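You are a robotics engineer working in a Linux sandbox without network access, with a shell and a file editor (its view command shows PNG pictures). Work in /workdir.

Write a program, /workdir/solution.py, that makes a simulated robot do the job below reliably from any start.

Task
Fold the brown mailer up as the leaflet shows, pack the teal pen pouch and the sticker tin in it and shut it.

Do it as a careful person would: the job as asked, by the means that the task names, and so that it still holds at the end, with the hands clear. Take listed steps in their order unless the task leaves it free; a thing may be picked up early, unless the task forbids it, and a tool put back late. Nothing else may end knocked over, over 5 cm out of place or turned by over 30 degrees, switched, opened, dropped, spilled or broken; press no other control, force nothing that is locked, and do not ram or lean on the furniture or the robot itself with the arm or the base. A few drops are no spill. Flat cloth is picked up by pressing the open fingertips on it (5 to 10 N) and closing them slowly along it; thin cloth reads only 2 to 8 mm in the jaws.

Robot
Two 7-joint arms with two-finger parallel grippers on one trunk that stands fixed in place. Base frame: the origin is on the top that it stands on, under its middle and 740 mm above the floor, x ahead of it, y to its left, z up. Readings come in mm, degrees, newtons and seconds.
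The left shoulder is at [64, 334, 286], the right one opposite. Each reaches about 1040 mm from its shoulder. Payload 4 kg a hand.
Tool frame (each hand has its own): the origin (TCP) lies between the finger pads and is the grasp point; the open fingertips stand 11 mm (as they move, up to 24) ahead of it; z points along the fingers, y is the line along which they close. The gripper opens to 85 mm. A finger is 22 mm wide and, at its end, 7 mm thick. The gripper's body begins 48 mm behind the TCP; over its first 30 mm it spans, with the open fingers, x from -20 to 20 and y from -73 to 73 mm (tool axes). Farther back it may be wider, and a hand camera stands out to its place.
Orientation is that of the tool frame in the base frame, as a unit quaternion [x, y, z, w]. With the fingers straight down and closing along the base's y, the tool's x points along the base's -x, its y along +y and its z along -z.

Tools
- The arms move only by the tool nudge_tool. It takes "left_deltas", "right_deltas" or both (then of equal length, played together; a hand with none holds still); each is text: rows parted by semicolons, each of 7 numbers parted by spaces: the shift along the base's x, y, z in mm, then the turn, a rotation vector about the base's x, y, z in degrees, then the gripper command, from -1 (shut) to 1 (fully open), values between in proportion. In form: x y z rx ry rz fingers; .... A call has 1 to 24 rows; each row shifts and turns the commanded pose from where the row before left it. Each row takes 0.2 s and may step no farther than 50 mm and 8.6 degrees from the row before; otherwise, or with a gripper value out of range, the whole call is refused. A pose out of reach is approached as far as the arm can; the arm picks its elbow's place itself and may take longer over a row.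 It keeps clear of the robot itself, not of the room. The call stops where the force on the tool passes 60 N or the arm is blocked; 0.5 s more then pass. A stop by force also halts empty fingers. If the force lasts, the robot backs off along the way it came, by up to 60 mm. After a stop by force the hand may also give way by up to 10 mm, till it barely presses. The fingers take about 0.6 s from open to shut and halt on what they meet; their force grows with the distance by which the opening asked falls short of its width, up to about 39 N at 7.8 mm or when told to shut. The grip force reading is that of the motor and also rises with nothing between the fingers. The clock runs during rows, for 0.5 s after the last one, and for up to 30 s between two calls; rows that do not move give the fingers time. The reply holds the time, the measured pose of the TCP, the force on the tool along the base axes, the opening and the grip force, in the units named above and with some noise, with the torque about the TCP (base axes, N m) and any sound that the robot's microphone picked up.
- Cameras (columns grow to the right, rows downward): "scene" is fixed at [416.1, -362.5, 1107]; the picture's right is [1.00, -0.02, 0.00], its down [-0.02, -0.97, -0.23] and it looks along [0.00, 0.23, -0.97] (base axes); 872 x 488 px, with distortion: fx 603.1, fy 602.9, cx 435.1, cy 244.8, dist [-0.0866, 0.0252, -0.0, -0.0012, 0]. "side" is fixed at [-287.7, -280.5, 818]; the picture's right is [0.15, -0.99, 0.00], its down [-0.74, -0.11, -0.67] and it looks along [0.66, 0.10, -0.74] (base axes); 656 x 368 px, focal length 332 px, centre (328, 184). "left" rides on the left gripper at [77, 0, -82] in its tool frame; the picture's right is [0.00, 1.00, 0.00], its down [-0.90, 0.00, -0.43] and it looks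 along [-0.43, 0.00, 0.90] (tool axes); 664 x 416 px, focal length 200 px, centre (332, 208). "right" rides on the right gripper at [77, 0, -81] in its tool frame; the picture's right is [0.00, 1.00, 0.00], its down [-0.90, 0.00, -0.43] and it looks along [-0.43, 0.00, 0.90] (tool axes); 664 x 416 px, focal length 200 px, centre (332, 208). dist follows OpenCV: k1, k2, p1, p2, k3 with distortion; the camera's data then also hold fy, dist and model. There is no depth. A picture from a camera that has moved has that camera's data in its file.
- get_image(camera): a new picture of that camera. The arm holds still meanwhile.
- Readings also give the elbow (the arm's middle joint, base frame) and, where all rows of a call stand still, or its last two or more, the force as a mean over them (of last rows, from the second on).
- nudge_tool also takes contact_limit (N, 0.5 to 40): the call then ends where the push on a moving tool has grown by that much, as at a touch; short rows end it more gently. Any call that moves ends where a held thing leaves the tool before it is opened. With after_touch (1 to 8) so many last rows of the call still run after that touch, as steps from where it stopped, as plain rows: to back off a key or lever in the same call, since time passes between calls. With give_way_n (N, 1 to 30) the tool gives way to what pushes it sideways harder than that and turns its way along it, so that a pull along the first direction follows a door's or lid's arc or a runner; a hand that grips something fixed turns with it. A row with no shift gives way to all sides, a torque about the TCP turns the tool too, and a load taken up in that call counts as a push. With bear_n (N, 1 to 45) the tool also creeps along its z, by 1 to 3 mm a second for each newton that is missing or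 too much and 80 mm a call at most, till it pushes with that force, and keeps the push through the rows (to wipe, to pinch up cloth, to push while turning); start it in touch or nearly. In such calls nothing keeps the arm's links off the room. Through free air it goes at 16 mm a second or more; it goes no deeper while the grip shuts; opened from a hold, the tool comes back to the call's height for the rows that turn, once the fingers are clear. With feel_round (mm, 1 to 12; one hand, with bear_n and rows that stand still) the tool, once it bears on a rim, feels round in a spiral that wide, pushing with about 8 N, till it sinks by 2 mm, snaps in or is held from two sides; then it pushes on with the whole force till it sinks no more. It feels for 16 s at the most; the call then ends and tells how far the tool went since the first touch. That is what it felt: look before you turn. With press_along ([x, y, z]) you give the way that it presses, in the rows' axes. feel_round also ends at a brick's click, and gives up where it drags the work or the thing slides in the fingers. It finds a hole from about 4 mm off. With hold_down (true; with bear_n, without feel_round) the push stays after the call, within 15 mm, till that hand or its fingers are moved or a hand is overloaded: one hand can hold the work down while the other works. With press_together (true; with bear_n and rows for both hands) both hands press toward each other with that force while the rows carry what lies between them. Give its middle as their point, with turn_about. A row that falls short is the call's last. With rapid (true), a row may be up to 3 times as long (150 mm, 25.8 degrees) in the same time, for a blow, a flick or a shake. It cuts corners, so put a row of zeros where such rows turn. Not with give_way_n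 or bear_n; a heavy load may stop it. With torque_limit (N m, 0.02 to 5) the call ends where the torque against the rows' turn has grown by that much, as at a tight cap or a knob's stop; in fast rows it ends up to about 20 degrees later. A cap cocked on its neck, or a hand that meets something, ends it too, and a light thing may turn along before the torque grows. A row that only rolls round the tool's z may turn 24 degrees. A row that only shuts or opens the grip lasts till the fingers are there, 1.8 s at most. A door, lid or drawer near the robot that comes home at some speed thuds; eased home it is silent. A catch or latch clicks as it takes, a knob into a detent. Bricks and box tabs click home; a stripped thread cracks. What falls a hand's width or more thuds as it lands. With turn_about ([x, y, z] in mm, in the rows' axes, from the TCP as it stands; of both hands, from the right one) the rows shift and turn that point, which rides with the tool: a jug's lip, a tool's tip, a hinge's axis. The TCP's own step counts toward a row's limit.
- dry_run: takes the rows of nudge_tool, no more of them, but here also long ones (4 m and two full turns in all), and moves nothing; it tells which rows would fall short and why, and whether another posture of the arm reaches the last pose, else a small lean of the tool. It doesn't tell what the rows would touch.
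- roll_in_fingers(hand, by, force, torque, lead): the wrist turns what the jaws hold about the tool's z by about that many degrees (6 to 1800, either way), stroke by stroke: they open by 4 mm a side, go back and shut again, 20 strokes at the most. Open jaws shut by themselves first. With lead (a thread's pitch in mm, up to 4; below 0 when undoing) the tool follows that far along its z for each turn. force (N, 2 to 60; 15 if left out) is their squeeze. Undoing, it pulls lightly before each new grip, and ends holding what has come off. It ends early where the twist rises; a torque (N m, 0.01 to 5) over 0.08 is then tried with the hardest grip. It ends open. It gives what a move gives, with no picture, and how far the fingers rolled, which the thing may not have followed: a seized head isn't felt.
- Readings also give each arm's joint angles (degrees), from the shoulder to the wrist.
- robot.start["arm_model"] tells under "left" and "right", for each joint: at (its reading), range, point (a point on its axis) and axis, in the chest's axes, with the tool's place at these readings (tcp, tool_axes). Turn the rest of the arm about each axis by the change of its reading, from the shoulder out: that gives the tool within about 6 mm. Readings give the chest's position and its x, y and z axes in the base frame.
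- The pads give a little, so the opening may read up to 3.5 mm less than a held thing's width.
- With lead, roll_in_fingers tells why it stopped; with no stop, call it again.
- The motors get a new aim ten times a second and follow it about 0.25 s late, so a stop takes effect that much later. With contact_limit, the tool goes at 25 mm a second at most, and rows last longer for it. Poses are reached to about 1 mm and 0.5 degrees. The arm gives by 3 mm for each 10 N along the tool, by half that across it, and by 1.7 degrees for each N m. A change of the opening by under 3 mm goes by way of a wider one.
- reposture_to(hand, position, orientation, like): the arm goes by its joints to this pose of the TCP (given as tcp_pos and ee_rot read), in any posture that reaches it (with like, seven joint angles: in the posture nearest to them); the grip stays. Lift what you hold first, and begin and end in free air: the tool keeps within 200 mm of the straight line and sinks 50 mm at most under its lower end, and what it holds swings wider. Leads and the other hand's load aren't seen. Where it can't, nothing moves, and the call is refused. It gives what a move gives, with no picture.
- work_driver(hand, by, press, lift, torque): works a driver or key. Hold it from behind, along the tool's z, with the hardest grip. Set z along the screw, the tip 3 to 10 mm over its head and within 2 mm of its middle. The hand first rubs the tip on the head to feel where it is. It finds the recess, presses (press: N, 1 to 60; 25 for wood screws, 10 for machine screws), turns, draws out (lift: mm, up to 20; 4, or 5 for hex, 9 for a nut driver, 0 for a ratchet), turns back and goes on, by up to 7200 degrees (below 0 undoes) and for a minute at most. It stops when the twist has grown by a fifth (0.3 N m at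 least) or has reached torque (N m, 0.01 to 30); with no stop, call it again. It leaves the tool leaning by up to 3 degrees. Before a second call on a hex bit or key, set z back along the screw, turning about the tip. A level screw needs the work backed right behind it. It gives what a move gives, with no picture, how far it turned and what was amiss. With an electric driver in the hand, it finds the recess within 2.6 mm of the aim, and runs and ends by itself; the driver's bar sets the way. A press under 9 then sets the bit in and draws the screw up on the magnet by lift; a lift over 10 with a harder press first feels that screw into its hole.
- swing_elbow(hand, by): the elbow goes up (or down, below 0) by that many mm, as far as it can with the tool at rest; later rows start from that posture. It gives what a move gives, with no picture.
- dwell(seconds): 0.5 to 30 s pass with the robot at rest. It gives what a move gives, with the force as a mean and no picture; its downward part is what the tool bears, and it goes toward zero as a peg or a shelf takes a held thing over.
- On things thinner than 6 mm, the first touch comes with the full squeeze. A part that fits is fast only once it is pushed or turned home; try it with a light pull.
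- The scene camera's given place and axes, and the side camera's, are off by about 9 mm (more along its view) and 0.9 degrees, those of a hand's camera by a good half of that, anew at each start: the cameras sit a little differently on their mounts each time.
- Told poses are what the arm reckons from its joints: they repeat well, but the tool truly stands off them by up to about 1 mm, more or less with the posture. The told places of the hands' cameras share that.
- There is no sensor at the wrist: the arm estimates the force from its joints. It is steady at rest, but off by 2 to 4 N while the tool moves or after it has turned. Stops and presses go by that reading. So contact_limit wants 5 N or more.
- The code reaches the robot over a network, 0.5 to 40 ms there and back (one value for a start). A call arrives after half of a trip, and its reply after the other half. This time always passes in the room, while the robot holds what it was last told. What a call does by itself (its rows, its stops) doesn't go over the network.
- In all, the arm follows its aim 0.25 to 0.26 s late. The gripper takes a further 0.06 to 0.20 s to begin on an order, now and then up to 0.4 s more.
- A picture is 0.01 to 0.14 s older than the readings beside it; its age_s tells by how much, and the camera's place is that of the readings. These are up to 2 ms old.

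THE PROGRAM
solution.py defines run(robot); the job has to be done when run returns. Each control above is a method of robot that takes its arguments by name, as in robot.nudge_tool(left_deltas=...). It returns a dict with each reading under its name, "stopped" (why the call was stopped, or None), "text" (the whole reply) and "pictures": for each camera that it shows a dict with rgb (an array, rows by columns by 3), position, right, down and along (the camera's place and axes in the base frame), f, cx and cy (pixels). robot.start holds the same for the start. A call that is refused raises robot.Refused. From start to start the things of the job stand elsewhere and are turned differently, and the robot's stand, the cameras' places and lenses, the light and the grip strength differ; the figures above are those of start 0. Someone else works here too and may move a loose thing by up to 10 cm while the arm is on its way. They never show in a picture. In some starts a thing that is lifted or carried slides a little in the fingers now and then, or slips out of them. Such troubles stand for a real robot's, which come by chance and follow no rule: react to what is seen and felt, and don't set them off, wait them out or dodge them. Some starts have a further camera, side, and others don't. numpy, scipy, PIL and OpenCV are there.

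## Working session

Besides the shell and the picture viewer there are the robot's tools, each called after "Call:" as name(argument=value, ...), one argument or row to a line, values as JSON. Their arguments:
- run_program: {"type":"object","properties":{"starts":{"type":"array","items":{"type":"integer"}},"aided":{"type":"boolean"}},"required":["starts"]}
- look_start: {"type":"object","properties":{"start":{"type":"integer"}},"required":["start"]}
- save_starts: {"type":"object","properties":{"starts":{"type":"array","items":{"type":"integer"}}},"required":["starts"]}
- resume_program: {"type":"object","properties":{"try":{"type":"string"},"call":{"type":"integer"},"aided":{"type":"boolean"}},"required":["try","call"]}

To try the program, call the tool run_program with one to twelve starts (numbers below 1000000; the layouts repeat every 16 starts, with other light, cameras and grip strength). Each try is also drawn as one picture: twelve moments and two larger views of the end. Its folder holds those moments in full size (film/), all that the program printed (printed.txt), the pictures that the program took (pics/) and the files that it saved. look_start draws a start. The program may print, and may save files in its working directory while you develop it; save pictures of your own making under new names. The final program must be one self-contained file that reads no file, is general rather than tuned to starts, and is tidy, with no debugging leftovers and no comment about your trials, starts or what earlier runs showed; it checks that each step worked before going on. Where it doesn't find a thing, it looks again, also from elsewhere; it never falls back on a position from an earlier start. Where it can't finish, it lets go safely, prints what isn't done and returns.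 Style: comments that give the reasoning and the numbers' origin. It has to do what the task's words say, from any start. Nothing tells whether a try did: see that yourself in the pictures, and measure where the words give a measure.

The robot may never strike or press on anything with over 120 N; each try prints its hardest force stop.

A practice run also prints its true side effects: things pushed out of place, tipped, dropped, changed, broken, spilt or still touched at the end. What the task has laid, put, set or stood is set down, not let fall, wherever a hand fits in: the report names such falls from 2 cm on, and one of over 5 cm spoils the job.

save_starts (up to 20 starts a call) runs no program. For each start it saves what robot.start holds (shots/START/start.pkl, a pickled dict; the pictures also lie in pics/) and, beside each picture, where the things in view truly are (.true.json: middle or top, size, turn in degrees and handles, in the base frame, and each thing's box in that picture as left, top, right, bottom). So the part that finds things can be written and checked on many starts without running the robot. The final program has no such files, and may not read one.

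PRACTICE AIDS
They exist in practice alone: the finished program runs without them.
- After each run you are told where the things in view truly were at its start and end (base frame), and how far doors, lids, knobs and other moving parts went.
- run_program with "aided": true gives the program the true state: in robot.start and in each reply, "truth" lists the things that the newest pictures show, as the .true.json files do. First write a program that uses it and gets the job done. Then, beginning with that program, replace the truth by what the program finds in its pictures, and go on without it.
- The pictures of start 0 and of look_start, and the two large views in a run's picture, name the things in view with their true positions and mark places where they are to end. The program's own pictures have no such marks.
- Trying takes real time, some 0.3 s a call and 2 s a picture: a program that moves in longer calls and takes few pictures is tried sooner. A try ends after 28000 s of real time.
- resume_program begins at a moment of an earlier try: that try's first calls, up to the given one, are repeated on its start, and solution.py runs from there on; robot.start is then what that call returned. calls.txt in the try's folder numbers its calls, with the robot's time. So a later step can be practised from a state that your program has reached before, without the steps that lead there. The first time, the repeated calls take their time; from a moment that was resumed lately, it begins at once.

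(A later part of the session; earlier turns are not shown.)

```bash
cd /workdir && cat src/60_stages.py
```

```text
# ---------------------------------------------------------------------------- the stages
#
# A crease keeps about half of the angle that it was folded to, and some 12 degrees more if it
# is held there for half a minute.
# `s` is the side of the hand that leads; most stages can be done mirrored.

SET_TIME = 30


def outward(s):
    """The camera on the arm's own side, where it is out of the other hand's way."""
    return 90 * s - 90


def lookout(s):
    """From here a hand camera sees the open box."""
    return tip(s * 140, -10, 130, lean=5)


def side_creases(s):
    return [(name, s) for name in ("outer", "top", "inner", "front ear", "back ear")]


def lift_flap(job, s, finger, length, ramp, angle, curl=0):
    """Lift a flat flap to `angle`. finger(out, z, ramp) is a pose counted from the flap's
    crease; a flap with more creases in it shortens by `curl` on the way.

    The side of the shut fingers pushes 6 mm into the flap's edge (10 N) and takes it up by
    friction, leaning back to make a ramp. While card and fingertip both start on the table, that
    hold is precarious. So a first pass only breaks the crease; it leaves the edge some 12 mm up,
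    and the second pass gets well under it."""
    low = -5 if job.overhangs(finger(length, 0)) else -1  # beyond the table's edge, card droops

    def sweep(last, under):
        job.move({s: [finger(length + 7, 12), finger(length + 7, low + 0.5)]})
        job.move({s: [finger(length - 6, low)]}, step=3)
        angles = span(0, last, 4)
        radii = length - 6 - (curl + under) * np.minimum(angles / 30, 1)
        job.move({s: [finger(r * cos(a), low + r * sin(a), min(ramp, 1.7 * a))
                      for a, r in zip(angles, radii)]})

    sweep(min(angle, 42), 0)
    job.move({s: [finger(length + 7, length / 2 + 10)]}, step=10)
    job.measure()
    sweep(angle, 5)


def fold_front_wall(job, s):
    def finger(out, z, ramp=0):
        return tip(s * 26, -WALL_V - out, z, lean=ramp, point=(-PAD, 0))  # beside the notch

    holder = tip(s * 26, 36, 3, cam=outward(-s), lean=-5)  # in line, so the blank doesn't spin
    job.reach({s: finger(WALL + 7, 90), -s: holder.raised(90)})
    job.press(-s, holder, 12)
    lift_flap(job, s, finger, WALL, ramp=25, angle=60)
    job.move({s: [finger(11, 45, 25)]
              + [finger(50 * cos(a), HALF_CARD + 50 * sin(a), 25) for a in span(78, 153, 8)]}, step=8)
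    job.wait(SET_TIME)
    job.move({s: [finger(-7, 55, 25), finger(33, 70, 25)]}, step=15)
    job.move({s: [finger(WALL + 7, 100)], -s: [holder.raised(100)]})
    job.expect({"front": 88, ("front ear", 1): -7, ("front ear", -1): -7})


def fold_back_ear(job, s):
    """Fold a back ear right over while its wall still lies flat; it springs back upright."""
    def finger(out, z, ramp=0):
        return tip(s * (EAR_U + out), 82, z, cam=outward(s), lean=8, tilt=s * ramp, point=(-PAD, 0))

    holder = tip(-s * 70, 80, 4, cam=outward(-s), lean=10)
    job.reach({s: finger(58, 90), -s: holder.raised(90)})
    job.press(-s, holder, 10)
    lift_flap(job, s, finger, EAR_END - EAR_U, ramp=8, angle=60)
    job.move({s: [finger(*spot) for spot in ((0, 40), (-16, 38), (-34, 31), (-51, 22), (-56, 12.5))]},
             step=10)
    job.move({s: [finger(-56, 90)]})
    job.move({s: [finger(30, 100).jaws(85)], -s: [holder.raised(90)]})
    job.expect({("back ear", s): 86})


def fold_front_ears(job, _):
    """Pinch both front ears and turn them in together; their torques cancel."""
    def grip(s, angle):
        return tip(s * (EAR_U + 38 * cos(angle)), 38 * sin(angle) - WALL_V, 35,
                   cam=atan2(-sin(angle), -s * cos(angle)))

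    start = {s: job.folds["front ear", s] for s in SIDES}
    job.reach({s: grip(s, start[s]).jaws(60).raised(75) for s in SIDES})
    job.pinch({s: grip(s, start[s]) for s in SIDES}, 60)
    job.move({s: [grip(s, a) for a in np.linspace(start[s], 150, 22)] for s in SIDES})
    job.wait(SET_TIME)
    job.move({s: [grip(s, a) for a in span(150, 90, 7.5)] for s in SIDES})
    job.let_go(SIDES)
    job.expect({("front ear", s): 89 for s in SIDES})


def raise_back_wall(job, s):
    """Raise the back wall by its ears, hand over hand since a wrist can only lean so far.
    It would spring back, so hand s holds it until the other side has locked it."""
    def grip(side, angle, lean, height, depth):
        return tip(side * EAR_U, WALL_V + height * cos(angle) - depth * sin(angle),
                   HALF_CARD + height * sin(angle) + depth * cos(angle), lean=lean)

    job.reach({side: grip(side, 0, 0, 28, 22).jaws(50).raised(100) for side in SIDES})
    for side, angle, spot in ((s, 0, (28, 22)), (-s, 30, (22, 25)), (s, 60, (24, 27))):
        job.move({side: [grip(side, angle, 0, *spot).jaws(45).raised(60)]})
        job.pinch({side: grip(side, angle, 0, *spot)}, 45)
        if angle:
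            job.let_go([-side])
        job.move({-side: [tip(-side * 115, -15, 115, w=45)]})
        job.move({side: [grip(side, angle + lean, lean, *spot) for lean in span(0, 30, 5)]})
        job.expect({"back": angle + 30, "floor": 0})
    job.move({s: [grip(s, 90, 30, *spot).raised(-5)]})  # 15 N keep the floor down
    roll_side(job, -s)
    job.let_go([s])


def fold_other_side(job, s):
    holder = tip(-s * EAR_U, -5, 30, lean=8)
    job.reach({s: lookout(s), -s: holder.jaws(40).raised(70)})
    job.pinch({-s: holder}, 40)
    job.move({-s: [holder.raised(-4)]})
    roll_side(job, s)
    job.let_go([-s])


def side_states(s):
    """How a side flap can be: half rolled, lying, sprung out again after rolling, or rolled."""
    return [dict(zip(side_creases(s), angles))
            for angles in ((46, 50, 19), (0, 0, 10), (50, 50, 60), (90, 80, 100))]


def bend_side(job, s):
    """Bend a side flap over the ears with shut fingers; an open fingertip would fold under it."""
    def finger(out, z, ramp=0):
        lean = np.clip(z / 8, 0, 10)  # upright on the table, clear of the lid higher up
        return tip(s * (SIDE_U + out), 7 - lean, z, cam=outward(s), lean=lean, tilt=s * ramp,
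                   point=(-PAD, 0))

    job.reach({s: finger(139, 100)})
    lift_flap(job, s, finger, SIDE_END - SIDE_U, ramp=15, angle=30, curl=12)
    job.move({s: [finger(*spot) for spot in ((72, 78, 22), (40, 97, 28), (0, 102, 25),
                                             (-28, 90, 18), (-44, 66, 8), (-48, 42, 0))]}, step=10)
    job.move({s: [finger(-48, 135), finger(70, 140).jaws(85)]}, step=25)
    job.measure(guesses=side_states(s))


def lock_side(job, s):
    """Take a bent side flap down inside the box and drive its tabs into the floor's slots."""
    def fork(u, z, w, tilt=0):
        """Open fingers, the inner one's tip at u, z."""
        return tip(s * u, -5, z, lean=8, tilt=s * tilt, w=w, point=(0, s * w / 2))

    # The outer finger stands the wall up while the inner one sweeps the flap over and down.
    job.move({s: [fork(170, 140, 58, 15), fork(170, 66, 58, 20)]})
    job.move({s: [fork(120, 76, 58, 35), fork(56, 72, 58, 35)]}, step=10)
    job.listen()
    job.move({s: [fork(55, 50, 52, 15), fork(53, 32, 48)]}, step=5.5, turn=3)
    # The outer finger stays at the wall while the inner one draws the flap's foot up to it.
    job.move({s: [fork(u, max(12, 80 - 0.9 * u), 101 - u) for u in span(54, 90, 4)]
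              + [fork(90, 12, 10).jaws(0)]})
    job.move({s: [fork(90, 12, 10).jaws(8)]})
    job.move({s: [fork(77, 12, 36)]})
    job.move({s: [fork(77, 78, 36)]})
    job.press(s, tip(s * 93, -5, 66, lean=8), 14)  # the tabs snap in at a good 20 N
    job.move({s: [tip(s * 93, -5, 140, lean=8)]})
    if job.listen() >= 2:
        job.expect(dict.fromkeys(side_creases(s), 90))
        job.locked.add(s)
    else:
        job.measure(guesses=side_states(s))


def roll_side(job, s):
    for _ in range(6):
        (bend_side if job.folds["outer", s] < 25 else lock_side)(job, s)
        if s in job.locked:
            return
    raise Trouble("the side's tabs do not click home")


def pack_pouch(job, _):
    job.reach({side: lookout(side) for side in SIDES})
    job.pack(POUCH, (90, -90))


def pack_tin(job, _):
    """The tin goes on the pouch, which leaves the way free for the wings and the tuck flap."""
    job.reach({side: lookout(side) for side in SIDES})
    job.pack(TIN, (0,))


def on_lid(slope, along, inside):
    """v and z of a point `along` the lid from its hinge and `inside` of its plane, when the lid
    has come down by `slope` from upright."""
    return 60 - along * sin(slope) - inside * cos(slope), 64.4 + along * cos(slope) - inside * sin(slope)


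def lid_slope(folds):
    return folds["back"] + folds["lid"] - 90


def crease_tuck(job, s):
    def grip(slope, angle):
        return tip(s * 35, *on_lid(slope, LID + 24 * cos(angle), 24 * sin(angle)), cam=outward(s),
                   lean=slope + angle)

    holder = tip(-s * EAR_U, -20, 30, lean=15)
    job.reach({s: grip(-4, 0).jaws(70).drawn(66), -s: holder.jaws(40).raised(65)})
    job.pinch({-s: holder}, 40)
    job.move({-s: [holder.raised(-4)]})
    job.pinch({s: grip(-4, 0)}, 70)
    # The lid is tipped back meanwhile, which saves the wrist 17 degrees of lean.
    job.move({s: [grip(-4 - 0.2 * a, a) for a in span(0, 85, 5)]
              + [grip(13 - 0.4 * a, a) for a in span(85, 45, 5)]})
    job.let_go([s])
    job.let_go([-s])
    job.expect({"tuck": 39})


def fold_wings(job, s):
    """Turn both wings in and lower the lid by them until they are inside the box. Then one
    hand takes over and holds the lid low until it stays half shut and traps the wings."""
    def grip(side, angle, slope):
        out = vec(side * cos(angle), -sin(angle), 0)
        R = rot(X, slope) @ tool_axes(-cos(10) * Z - sin(10) * out, out)
        spot = vec(side * (WING_U + 36 * cos(angle)), *on_lid(slope, 72, 36 * sin(angle)))
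        return Pose(spot, R, 0).drawn(tip_length(0))

    def finger(slope, above=HALF_CARD):
        return tip(s * 30, *on_lid(slope, 75, -above), cam=outward(s), lean=8, point=(0, -s * 7))

    job.reach({side: grip(side, 10, -2).jaws(70).drawn(60) for side in SIDES})
    job.pinch({side: grip(side, 10, -2) for side in SIDES}, 70)
    job.move({side: [grip(side, a, -2) for a in span(10, 98, 5)]
              + [grip(side, min(98, 103 - slope / 4), slope) for slope in span(-2, 48, 5)]
              for side in SIDES})
    job.let_go([s], 38)
    job.move({s: [tip(s * 150, -70, 190, lean=20), tip(s * 120, 10, 190, cam=outward(s), lean=8),
                  tip(s * 30, 5, 190, cam=outward(s), lean=8), finger(48, 12)]})
    job.move({s: [finger(49)]}, step=3)
    job.let_go([-s], 38)
    job.move({-s: [tip(-s * 130, -140, 130, lean=40)]})
    job.move({s: [finger(slope) for slope in span(49, 72, 4)]}, step=3)
    job.wait(SET_TIME)
    job.move({s: [finger(slope) for slope in span(72, 36, 6)] + [finger(36).raised(50)]})
    job.expect({"lid": 59, "back": 86, "tuck": 30, ("wing", 1): 88, ("wing", -1): 88})


def shut_lid(job, s):
    """One finger curls the tuck flap in behind the front wall, then the other one of the same
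    hand presses the lid down. The second hand stands behind the box as a stop."""
    def curl(slope, angle, radius, lean, w):
        spot = on_lid(slope, LID + radius * cos(angle - 2), radius * sin(angle - 2))
        return tip(s * 10, *spot, cam=outward(s), lean=lean, w=w, point=(0, s * w / 2))

    def push(slope, lean, w):
        return tip(s * 10, *on_lid(slope, 78, -HALF_CARD), cam=outward(s), lean=lean, w=w,
                   point=(0, -s * w / 2))

    def stop(v, z):
        return tip(-s * 15, v, z, cam=90, w=80)

    slope = lid_slope(job.folds) - 3
    job.reach({s: curl(slope - 12, 20, 42, 25, 50), -s: stop(85, 170)})
    job.move({-s: [stop(85, 40)]})
    job.move({-s: [stop(73.5, 40)]}, step=4)
    job.move({s: [curl(slope, a, 42, 25, 50) for a in span(23, 70, 5)]
              + [curl(slope, 70 + a, 42 - a / 4, 25, 50 - a / 5) for a in span(0, 45, 5)]})
    job.move({s: [curl(slope + k * (67 - slope), 115, 30, 25 + 15 * k, 41) for k in span(0, 1, 0.2)]})
    job.move({s: [push(69 + k, 40 - 5 * k, 44 + 3 * k) for k in range(8)]})
    job.move({s: [push(83, 5, 65), push(91, 5, 65)]}, step=3)
    job.move({s: [push(91, 5, 65).raised(60)], -s: [stop(90, 40)]})
    job.move({-s: [stop(90, 130)]})
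    job.expect({"lid": 93, "tuck": 86})
    job.reach({side: lookout(side) for side in SIDES})


def stands(least):
    """The check that a stage's creases have kept at least this angle."""
    return lambda job, stage: all(job.folds[name] >= least for name in stage.creases)


# `sides` are the hands that may lead; `creases` are measured afresh after the stage.
Stage = namedtuple("Stage", "name work sides creases done")
STAGES = [
    Stage("fold the front wall", fold_front_wall, SIDES, ("front",), stands(80)),
    *(Stage(f"fold the {ARM[s]} back ear", fold_back_ear, (s,), (("back ear", s),), stands(70))
      for s in SIDES),
    Stage("fold the front ears", fold_front_ears, (1,), (("front ear", 1), ("front ear", -1)), stands(70)),
    Stage("raise the back wall", raise_back_wall, SIDES, (), lambda job, _: job.locked),
    *(Stage(f"fold the {ARM[s]} side", fold_other_side, (s,), (), lambda job, stage: stage.sides[0] in job.locked)
      for s in SIDES),
    Stage("pack the pen pouch", pack_pouch, (1,), (), lambda job, _: POUCH in job.packed),
    Stage("pack the sticker tin", pack_tin, (1,), (), lambda job, _: TIN in job.packed),
    Stage("crease the tuck flap", crease_tuck, SIDES, ("tuck",), stands(25)),
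    Stage("fold the wings in", fold_wings, SIDES, ("lid",), stands(48)),
    Stage("shut the lid", shut_lid, SIDES, ("lid",), lambda job, _: lid_slope(job.folds) > 80),
]
```

```bash
cd /workdir && cat src/70_job.py
```

```text
# ---------------------------------------------------------------------------- the job

# Places where the box may be worked: in reach of both arms, with its lid towards the robot.
PLACES = grid(np.arange(180, 561, 12), np.arange(-300, 301, 20), np.arange(40, 141, 10))
SLIDE_COST = 0.25  # what moving the box counts against a strained arm (see `squeeze`)
TRIES = 5
SURE, FAINT = 0.35, 0.22  # scores of `locate`; look-alikes in the room stay below about 0.2
OVERVIEWS = [{side: tip(x, side * y, 390, cam=0, w=85) for side in SIDES} for x, y in ((380, 260), (420, 90))]


def apart(a, b):
    """How far two places are from each other; a degree moves a box's corner by about 2 mm."""
    return norm((a - b)[..., :2]) + 2 * abs(wrap((a - b)[..., 2]))


def box_holds(folds):
    """Ways to take hold of the box to slide it, each {side: (pose before, pose holding)}."""
    if folds["front"] > 70:
        grips = [tip(u, -WALL_V, 35, cam=cam, tilt=tilt)
                 for u in (-30, 30) for cam in (0, 180) for tilt in (-20, 0, 20)]
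        return [{side: (grip.jaws(34), grip)} for side in SIDES for grip in grips]

    def clamp(spot, out, facing, lean):
        """Shut fingers that press 2.5 mm (5 N) into the edge at `spot`, leaning along it."""
        R = rot(out, lean) @ tool_axes(-Z, facing * out)
        return tuple(Pose(spot + (PAD + gap) * out + abs(lean) / 15 * Z, R, 0).drawn(tip_length(0))
                     for gap in (7, -2.5))

    # The flat blank offers nothing to pinch, so two hands clamp it between opposite edges.
    edges = [(vec(u, v, 0), vec(-u, v, 0)) for u, v in ((EAR_END, -80), (EAR_END, 80), (SIDE_END, 0))]
    edges += [(vec(s * u, back, 0), vec(s * u, front, 0))
              for s in SIDES for u, back, front in ((45, 286, -RIM_V), (195, 52.7, -52.7))]
    return [{side: clamp(a, unit(a - b), facing_a, lean_a), -side: clamp(b, unit(b - a), facing_b, lean_b)}
            for a, b in edges for side in SIDES
            for facing_a, facing_b, lean_a, lean_b in grid(SIDES, SIDES, (-20, 0, 20), (-20, 0, 20))
            if norm(a - b) > 200 or facing_a == facing_b == 1]  # no camera fits between near hands


def grasps(thing, shifts, leans):
    """Grasps across a thing, in its own frame. The fingers cover its upper half."""
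    return [tip(0, shift, thing.height / 2 + 2 * abs(sin(lean)), lean=lean, w=thing.width).jaws(0)
            for shift, lean in grid(shifts, leans)]


Transfer = namedtuple("Transfer", "cost side grasp source target")


class Job:
    """Knows where everything is and lends the stages its hands and eyes."""

    def __init__(self, robot):
        self.robot, self.arms = robot, Arms(robot)
        self.mounts, self.colours = Mounts(), {}
        self.room = self.place = None
        self.folds, self.locked = dict(FLAT), set()
        self.things, self.packed = {}, []
        self.todo = list(STAGES)
        self.rehearsals, self.costs = {}, {}

    # ------------------------------------------------------------------------ looking

    def robot_balls(self):
        return np.vstack([TRUNK, *map(self.arms.balls, SIDES)])

    def views_of(self, pictures, robot_balls):
        views = [View(camera, pictures[camera], robot_balls, self.colours.get(camera))
                 for camera in CAMERAS]
        self.colours = {view.camera: view.table_colour for view in views}
        self.mounts.apply(views)
        return views

    def look(self):
        pictures = {camera: self.robot.get_image(camera=camera)["pictures"][camera] for camera in CAMERAS}
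        return self.views_of(pictures, self.robot_balls())

    def survey(self):
        """Look over the table from high up; the start's pictures fill in what the arms hide."""
        at_start = self.robot_balls()
        self.arms.unfold(OVERVIEWS[0])
        views = self.look() + self.views_of(self.robot.start["pictures"], at_start)
        if self.take_stock(views) < SURE:
            self.arms.move({side: [pose] for side, pose in OVERVIEWS[1].items()})
            if self.take_stock(views + self.look()) < FAINT:
                raise Trouble("the mailer, the pouch and the tin are not all to be seen")

    def take_stock(self, views):
        """Find everything. Returns the worst score."""
        self.mounts = Mounts()
        place, worst = find_blank(views)
        self.place, _ = fit_box(views, place, FLAT, (), self.mounts, (8, 6, 4, 3, 2, 1.4, 1, 1))
        self.room = Room(views)
        for thing in (POUCH, TIN):
            self.things[thing], score = thing.find(views, self.free_table)
            worst = min(worst, score)
        return worst

    def free_table(self, points):
        return (self.room.on_table(points) > 0) & (self.room.gap(points + 10 * Z) > 35)

    def measure(self, unsure=(), guesses=({},), reach=120):
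        """Update the box's place and creases from new pictures; the best of `guesses` counts."""
        place, folds, share = track_box(self.look(), self.place, [{**self.folds, **g} for g in guesses],
                                        sum(map(side_creases, self.locked), []), unsure, reach)
        if share < 0.45:
            raise Trouble("the box does not look as it should")
        self.place, self.folds = place, folds

    def ground(self, place):
        """The height at which a thing lies at this place: on the table, or in the box."""
        inside = (abs(local(place, self.place)[:2]) < (EAR_U, WALL_V)).all()
        return inside * (2 * HALF_CARD + sum(thing.height for thing in self.packed))

    def spot(self, thing):
        """Look for a thing near where it should be. Returns whether it is seen."""
        views, place = self.look(), self.things[thing]
        for reach in (130, 40):  # twice, since it may lie at another height than was thought
            place, score = thing.find(views, self.free_table, place[:2], reach, self.ground(place))
        if score > 0.3:
            self.things[thing] = place
        return score > 0.3

    def search(self, thing):
        """Look for a thing all over the table, from high up."""
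        views = []
        for overview in OVERVIEWS:
            self.go(overview)
            views += self.look()
        place, score = thing.find(views, self.free_table)
        if score < FAINT:
            raise Trouble(f"the {thing.name} is nowhere to be seen")
        self.things[thing] = place

    # ------------------------------------------------------------------------ getting about

    def clutter(self, but=None):
        """Balls that cover the box and the things on the table."""
        edges = placed(box_edges(self.folds)[::2], self.place)
        balls = [np.c_[edges, np.full(len(edges), 4)]]
        for thing, place in self.things.items():
            if thing is not but:
                balls.append(np.c_[placed(thing.balls()[:, :3], place), thing.balls()[:, 3]])
        return np.vstack(balls)

    def travel(self, side, goal, held=None, grasp=None):
        """Take a hand through free air to a pose in the base frame."""
        self.arms.sync(side)
        load = None
        if held:
            load = np.c_[(held.balls()[:, :3] - grasp.p) @ grasp.R, held.balls()[:, 3]]
        others = np.vstack([self.clutter(held), self.arms.balls(-side)])
        self.arms.move({side: self.room.route(side, self.arms.aim[side], goal, others, load)})
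        self.arms.raise_elbow(side)

    def make_way(self, side, poses, wanted):
        """Move an arm aside unless it is `wanted` clear of the other one at all these poses."""
        needed = np.vstack([arm_balls(-side, pose) for pose in poses])

        def gap(balls):
            return least_gap(balls[:, :3], balls[:, 3], needed)

        def cost(pose):
            return (self.room.strain(side, *hand_shape(pose)) + 3 * squeeze(gap(arm_balls(side, pose)), 60)
                    + norm(hand_shape(pose)[0] - hand_shape(self.arms.aim[side])[0]).max() / 1000)

        if gap(self.arms.balls(side)) < wanted:
            spots = [tip(*SHOULDER[side][:2] + far * vec(cos(a), sin(a)), 260, cam=a, w=40)
                     for far, a in grid((320, 420), np.arange(-120, 121, 15))]
            self.travel(side, min(spots, key=cost))

    def go(self, goals):
        """Take one or both hands to poses in the base frame, the one whose goal is free first."""
        def gap(side):
            balls = arm_balls(side, goals[side])
            return least_gap(balls[:, :3], balls[:, 3], self.arms.balls(-side))

        first, *second = sorted(goals, key=gap, reverse=True)
        if second:
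            self.make_way(-first, [goals[first]], 5)
        for side in (first, *second):
            self.travel(side, goals[side])

    # ------------------------------------------------------------------------ for the stages

    def reach(self, poses):
        self.go({side: pose.at(self.place) for side, pose in poses.items()})
        self.confirm()

    def confirm(self):
        """Look at the box again, since it may have been moved while the hands were under way."""
        before = self.place
        self.measure()
        if apart(self.place, before) > 20:
            raise Trouble("the box is not where it was")

    def move(self, paths, step=40, turn=8):
        self.arms.move({side: [pose.at(self.place) for pose in poses] for side, poses in paths.items()},
                       step, turn)

    def press(self, side, pose, depth):
        """Come down on `pose` and aim `depth` below it; the arm presses with about 3 N a mm."""
        height = max(12, self.arms.aim[side].p[2] - pose.p[2])
        self.move({side: [pose.raised(height), pose.raised(12)]})
        self.move({side: [pose.raised(-depth)]}, step=4)

    def pinch(self, poses, opening):
        self.move({side: [pose.jaws(opening)] for side, pose in poses.items()})
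        self.move({side: [pose.jaws(0)] for side, pose in poses.items()})
        if not all(1.2 < self.arms.read(side, "width") < 13 for side in poses):
            raise Trouble("the fingers missed the card")

    def let_go(self, sides, distance=70):
        self.arms.sync(*sides)
        opened = {side: self.arms.aim[side].jaws(min(85, self.arms.pose(side).w + 24)) for side in sides}
        self.arms.move({side: [pose] for side, pose in opened.items()})
        self.arms.move({side: [pose.drawn(distance)] for side, pose in opened.items()})

    def wait(self, seconds):
        self.arms.wait(seconds)

    def listen(self):
        """The number of clicks heard since the last time."""
        clicks, self.arms.clicks = self.arms.clicks, 0
        return clicks

    def overhangs(self, pose):
        return self.room.on_table(pose.at(self.place).p) < -30

    def expect(self, folds):
        self.folds.update(folds)

    # ------------------------------------------------------------------------ pouch and tin

    def best_transfer(self, thing, start, options, targets, penalty=0):
        """The easiest way to take a thing to one of the targets by one of the grasps `options`."""
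        sources = start + grid([0], [0], np.arange(0, 360, thing.symmetry))
        clutter = self.clutter(thing)
        clutter = clutter[clutter[:, 2] > 5]
        found = []
        for grasp in options:
            centres, radii = hand_shape(grasp.jaws(thing.width + 20))
            crowding = squeeze(least_gap(placed(centres, sources), radii, clutter), 15) if len(clutter) else 0
            awkward = (1 + grasp.R[2, 2]) + abs(grasp.p[1]) / 200
            for side in SIDES:
                across = max(0, -side * sources[0, 1]) / 1500
                take = self.room.strain(side, placed(centres, sources), radii) + crowding + across
                put = self.room.strain_at(side, grasp.raised(self.ground(targets[0])), targets) + penalty
                found.append(Transfer(take.min() + put.min() + awkward, side, grasp,
                                      sources[take.argmin()], targets[put.argmin()]))
        return min(found, key=lambda transfer: transfer.cost)

    def pick(self, thing, side, grasp, source):
        opened = grasp.jaws(thing.width + 20)
        self.travel(side, opened.raised(70).at(source))
        seen = self.spot(thing)
        place = thing.turned_like(self.things[thing], source)
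        if not seen or apart(place, source) > 25:
            raise Trouble("it is not where it was")
        self.arms.move({side: [opened.raised(70).at(place), opened.at(place)]}, step=20)
        if self.arms.pose(side).p[2] > grasp.p[2] + 3.5:
            raise Trouble("a finger came down on it")
        self.arms.move({side: [grasp.at(place)]})
        self.arms.move({side: [grasp.raised(15).at(place)]}, step=8)
        if abs(self.arms.read(side, "width") - thing.width) > 5:
            raise Trouble("it does not sit well in the fingers")

    def put(self, thing, side, grasp, target):
        """Over the box the hand keeps to the front, away from the lid, until it is nearly in.
        It opens 4 mm short of the bare floor: any deeper, its knuckles wedge between the walls."""
        boxed = self.ground(target) > 0
        low = max(self.ground(target), 7.5) if boxed else 0
        aside = boxed * 25 * rot(Z, self.place[2])[:, 1]
        self.things[thing] = target
        self.travel(side, grasp.raised(85 if boxed else 15).at(target - aside), thing, grasp)
        if not self.arms.holds(side):
            raise Trouble("it slipped out of the fingers")
        down = [grasp.raised(low - 0.5).at(target)]
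        if boxed:
            self.confirm()
            down[:0] = grasp.raised(66).at(target - 0.6 * aside), grasp.raised(40).at(target)
        self.arms.move({side: down}, step=8)
        opened = grasp.jaws(thing.width + 5)
        self.arms.move({side: [opened.raised(low).at(target)]})
        self.arms.move({side: [opened.raised(70).at(target), opened.raised(90).at(target - aside)]},
                       step=15)

    def transfer(self, thing, how):
        """One attempt to move a thing; a look afterwards tells where it really is."""
        _, side, grasp, source, target = how
        above = [grasp.jaws(70).raised(70).at(place) for place in np.linspace(source, target, 5)]
        self.make_way(-side, above + [grasp.at(source), grasp.at(target)], 25)
        try:
            self.pick(thing, side, grasp, source)
            self.put(thing, side, grasp, target)
        except Trouble as trouble:
            print(f"{thing.name}: {trouble}")
            if self.arms.holds(side):
                self.put(thing, side, grasp, source)
            else:
                self.let_go([side])
        if not self.spot(thing):
            self.search(thing)

    def best_parking(self, thing, keep_clear):
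        """Like `best_transfer`, to a handy spot on the table that is clear of these balls."""
        spots = grid(np.arange(150, 700, 35), np.arange(-750, 751, 35), np.arange(0, 360, 30))
        spots = spots[self.room.on_table(spots) > 50]
        others = np.vstack([keep_clear, self.clutter(thing)])
        centres, radius = placed(thing.balls()[:, :3], spots), thing.width / 2
        gap = np.min([(norm(centres[..., :2] - ball[:2]) - ball[3]).min(-1) for ball in others], 0)
        handy = np.min([self.room.strain_at(side, tip(0, 0, 8, cam=cam, w=70), spots)
                        for side in SIDES for cam in (90, -90)], 0)
        penalty = (3 * squeeze(gap - radius - 10, 30) + squeeze(self.room.gap(centres).min(-1) - radius, 40)
                   + squeeze(self.room.on_table(centres).min(-1) - radius, 40) + 2 * handy
                   + norm((spots - self.things[thing])[:, :2]) / 1000)
        best = np.argsort(penalty)[:600]
        room = (thing.length - thing.width) * 0.42
        options = grasps(thing, np.unique([-room, 0, room]), range(-45, 31, 15))
        return self.best_transfer(thing, self.things[thing], options, spots[best], penalty[best])

    def drag(self, thing, target):
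        """Draw a thing that has fallen into the box to its place under the fingertips, since
        there is no room to grip it beside a wall."""
        top, spread = self.ground(target) + thing.height, 0.6 * (thing.length - thing.width)
        touches = [tip(0, 0, top, cam=0, tilt=tilt, w=spread) for tilt in (-20, 0, 20)]
        _, side, touch, source, _ = self.best_transfer(thing, self.things[thing], touches, target[None])
        target = thing.turned_like(target, source)
        self.make_way(-side, [touch.at(source), touch.at(target)], 25)
        self.travel(side, touch.raised(70).at(source))
        self.arms.move({side: [touch.raised(-3).at(source)]}, step=5)
        self.arms.move({side: [touch.raised(-3).at(target)]}, step=3, turn=3)
        self.arms.move({side: [touch.raised(10).at(target), touch.jaws(70).raised(80).at(target)]})
        self.spot(thing)

    def pack(self, thing, turns):
        """Set a thing down in the middle of the box, by way of a handier spot if that helps. It
        lies well if it leaves 10 mm along the walls for the wings and the tuck flap."""
        options = grasps(thing, [0], thing.leans)
        for _ in range(2 * TRIES):
            start = self.things[thing]
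            rim = local(placed(thing.outline(0, 0), start), self.place)
            if (abs(rim[:, :2]) < (78, 45)).all():
                break
            targets = vec(*placed([2 * Y], self.place)[0, :2], self.place[2]) + grid([0], [0], turns)
            if self.ground(start):
                self.drag(thing, targets[0])
            else:
                how = self.best_transfer(thing, start, options, targets)
                if how.cost > 0.7:
                    first = self.best_parking(thing, np.zeros((0, 4)))
                    if self.best_transfer(thing, first.target, options, targets).cost < how.cost - 0.3:
                        how = first
                self.transfer(thing, how)
            self.measure()
        if self.ground(self.things[thing]):
            self.packed.append(thing)
            del self.things[thing]

    # ------------------------------------------------------------------------ the box's place

    def rehearse(self):
        folds = FLAT
        for stage in STAGES:
            for side in stage.sides:
                rehearsal = self.rehearsals[stage, side] = Rehearsal(stage, side, folds)
                self.costs[stage, side] = rehearsal.cost(self.room, PLACES)
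            folds = rehearsal.folds

    def plan(self):
        """The leading hand and the place for each stage still to do, with the least strain and
        the least sliding in all. The box's present place is the last candidate."""
        costs = [np.array([np.r_[self.costs[stage, side],
                                 self.rehearsals[stage, side].cost(self.room, self.place[None])]
                           for side in stage.sides]) for stage in self.todo]
        # Only places that are among the best for some run of stages are worth comparing.
        sums = np.cumsum([0 * costs[0][0]] + [cost.min(0) for cost in costs], 0)
        worthy = np.unique([np.r_[np.argsort(sums[last] - sums[first])[:30], len(PLACES)]
                            for last in range(len(sums)) for first in range(last)])
        places = np.vstack([PLACES, self.place])[worthy]
        distance = apart(places[:, None], places)
        choices, ahead = [], 0
        for stage, cost in zip(self.todo[::-1], costs[::-1]):
            slide = 1e6 if stage is STAGES[-1] else SLIDE_COST  # a half shut box offers no hold
            total = slide * (distance > 0) + distance / 2000 + cost[:, worthy].min(0) + ahead
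            choices.insert(0, total.argmin(1))
            ahead = total.min(1)
        plan, here = [], -1
        for stage, cost, choice in zip(self.todo, costs, choices):
            here = choice[here]
            plan.append((stage, stage.sides[cost[:, worthy[here]].argmin()], places[here]))
        return plan

    def slide(self, goal):
        """Slide the box to a place, taking a new hold whenever the last one runs out of room."""
        for _ in range(6):
            if apart(self.place, goal) < 8:
                return
            path = self.room.slide_path(thinned(box_edges(self.folds)), self.place, goal)

            def extent(hold):
                cost = sum(self.room.strain_at(side, poses[1], path) for side, poses in hold.items())
                if len(hold) == 2:
                    cost += crossing({side: poses[1] for side, poses in hold.items()}, path)
                cost = np.maximum.accumulate(cost)
                worth = np.arange(len(path)) / len(path) - cost + 0.3 * (np.arange(len(path)) == len(path) - 1)
                worth[0] = -np.inf
                return worth.max(), worth.argmax()

            hold = max(box_holds(self.folds), key=extent)
            path = path[:extent(hold)[1] + 1]
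            self.make_way_for(hold, path)
            self.reach({side: before.raised(70) for side, (before, _) in hold.items()})
            self.move({side: [before.raised(70), before.raised(10), before] for side, (before, _) in hold.items()})
            self.move({side: [holding] for side, (_, holding) in hold.items()}, step=3)
            self.arms.move({side: [holding.at(place) for place in path[1:]] for side, (_, holding) in hold.items()})
            self.place = path[-1]
            self.move({side: [before] for side, (before, _) in hold.items()}, step=5)
            self.move({side: [before.raised(90)] for side, (before, _) in hold.items()})
            self.measure()
        raise Trouble("the box does not slide to its place")

    def make_way_for(self, hold, path):
        if len(hold) == 1:
            (side, poses), = hold.items()
            self.make_way(-side, [poses[0].at(place) for place in path[::-3]] + [poses[0].at(path[0])], 25)

    def prepare(self):
        """Clear the room that the work will take and slide the box to the next stage's place.
        Returns the hand that leads in that stage."""
        plan = self.plan()
        _, side, goal = plan[0]
        if self.folds["floor"] > 8:  # tipped up, the box offers no hold
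            goal = self.place
        card = thinned(box_edges(self.folds))
        swept = [np.c_[placed(card, place), np.full(len(card), 30)]
                 for place in self.room.slide_path(card, self.place, goal)[1::3] if apart(self.place, goal) >= 8]
        for stage, lead, place in plan:
            balls = self.rehearsals[stage, lead].footprint()
            swept.append(np.c_[placed(balls[:, :3], place), balls[:, 3]])
        swept = np.unique(np.round(np.vstack(swept) / (8, 8, 1000, 8)) * 8, axis=0)
        for _ in range(2 * TRIES):
            in_way = [thing for thing, place in self.things.items()
                      if least_gap(placed(thing.balls()[:, :3], place), thing.width / 2, swept) < 8]
            if not in_way:
                self.slide(goal)
                return side
            self.transfer(in_way[0], self.best_parking(in_way[0], swept))
        raise Trouble("there is no room for the work")

    def recover(self, stage, overview):
        """Let go, step back and see what state the box is in and where the things are."""
        self.let_go(SIDES)
        self.go(overview)
        tips = (0, 20, 42) if stage.work is raise_back_wall and not self.locked else ()
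        guesses = [{}] + [{"floor": angle, "back": angle} for angle in tips]
        if stage.work in (raise_back_wall, fold_other_side):
            guesses += [{**guess, **state} for guess in guesses
                        for side in set(SIDES) - self.locked for state in side_states(side)]
        self.measure(stage.creases, guesses, 160)
        views = self.look()
        for thing in self.things:
            place, score = thing.find(views, self.free_table)
            if score > SURE:
                self.things[thing] = place

    def perform(self, stage):
        shaken = False
        for attempt in range(TRIES):
            try:
                if shaken:
                    self.recover(stage, OVERVIEWS[1 - attempt % 2])
                    shaken = False
                if not stage.done(self, stage):
                    stage.work(self, self.prepare())
                    self.measure(stage.creases)
                if stage.done(self, stage):
                    return
            except (Trouble, self.robot.Refused) as trouble:
                print(f"{stage.name}: {trouble}")
                shaken = True
        raise Trouble(f"could not {stage.name}")

    def work(self):
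        self.survey()
        self.rehearse()
        while self.todo:
            self.perform(self.todo[0])
            self.todo.pop(0)


def run(robot):
    job = Job(robot)
    try:
        job.work()
    except (Trouble, robot.Refused) as trouble:
        print(f"Stopped: {trouble}. Not done: {', '.join(stage.name for stage in job.todo)}.")
        with suppress(Trouble, robot.Refused):
            job.let_go(SIDES)
```

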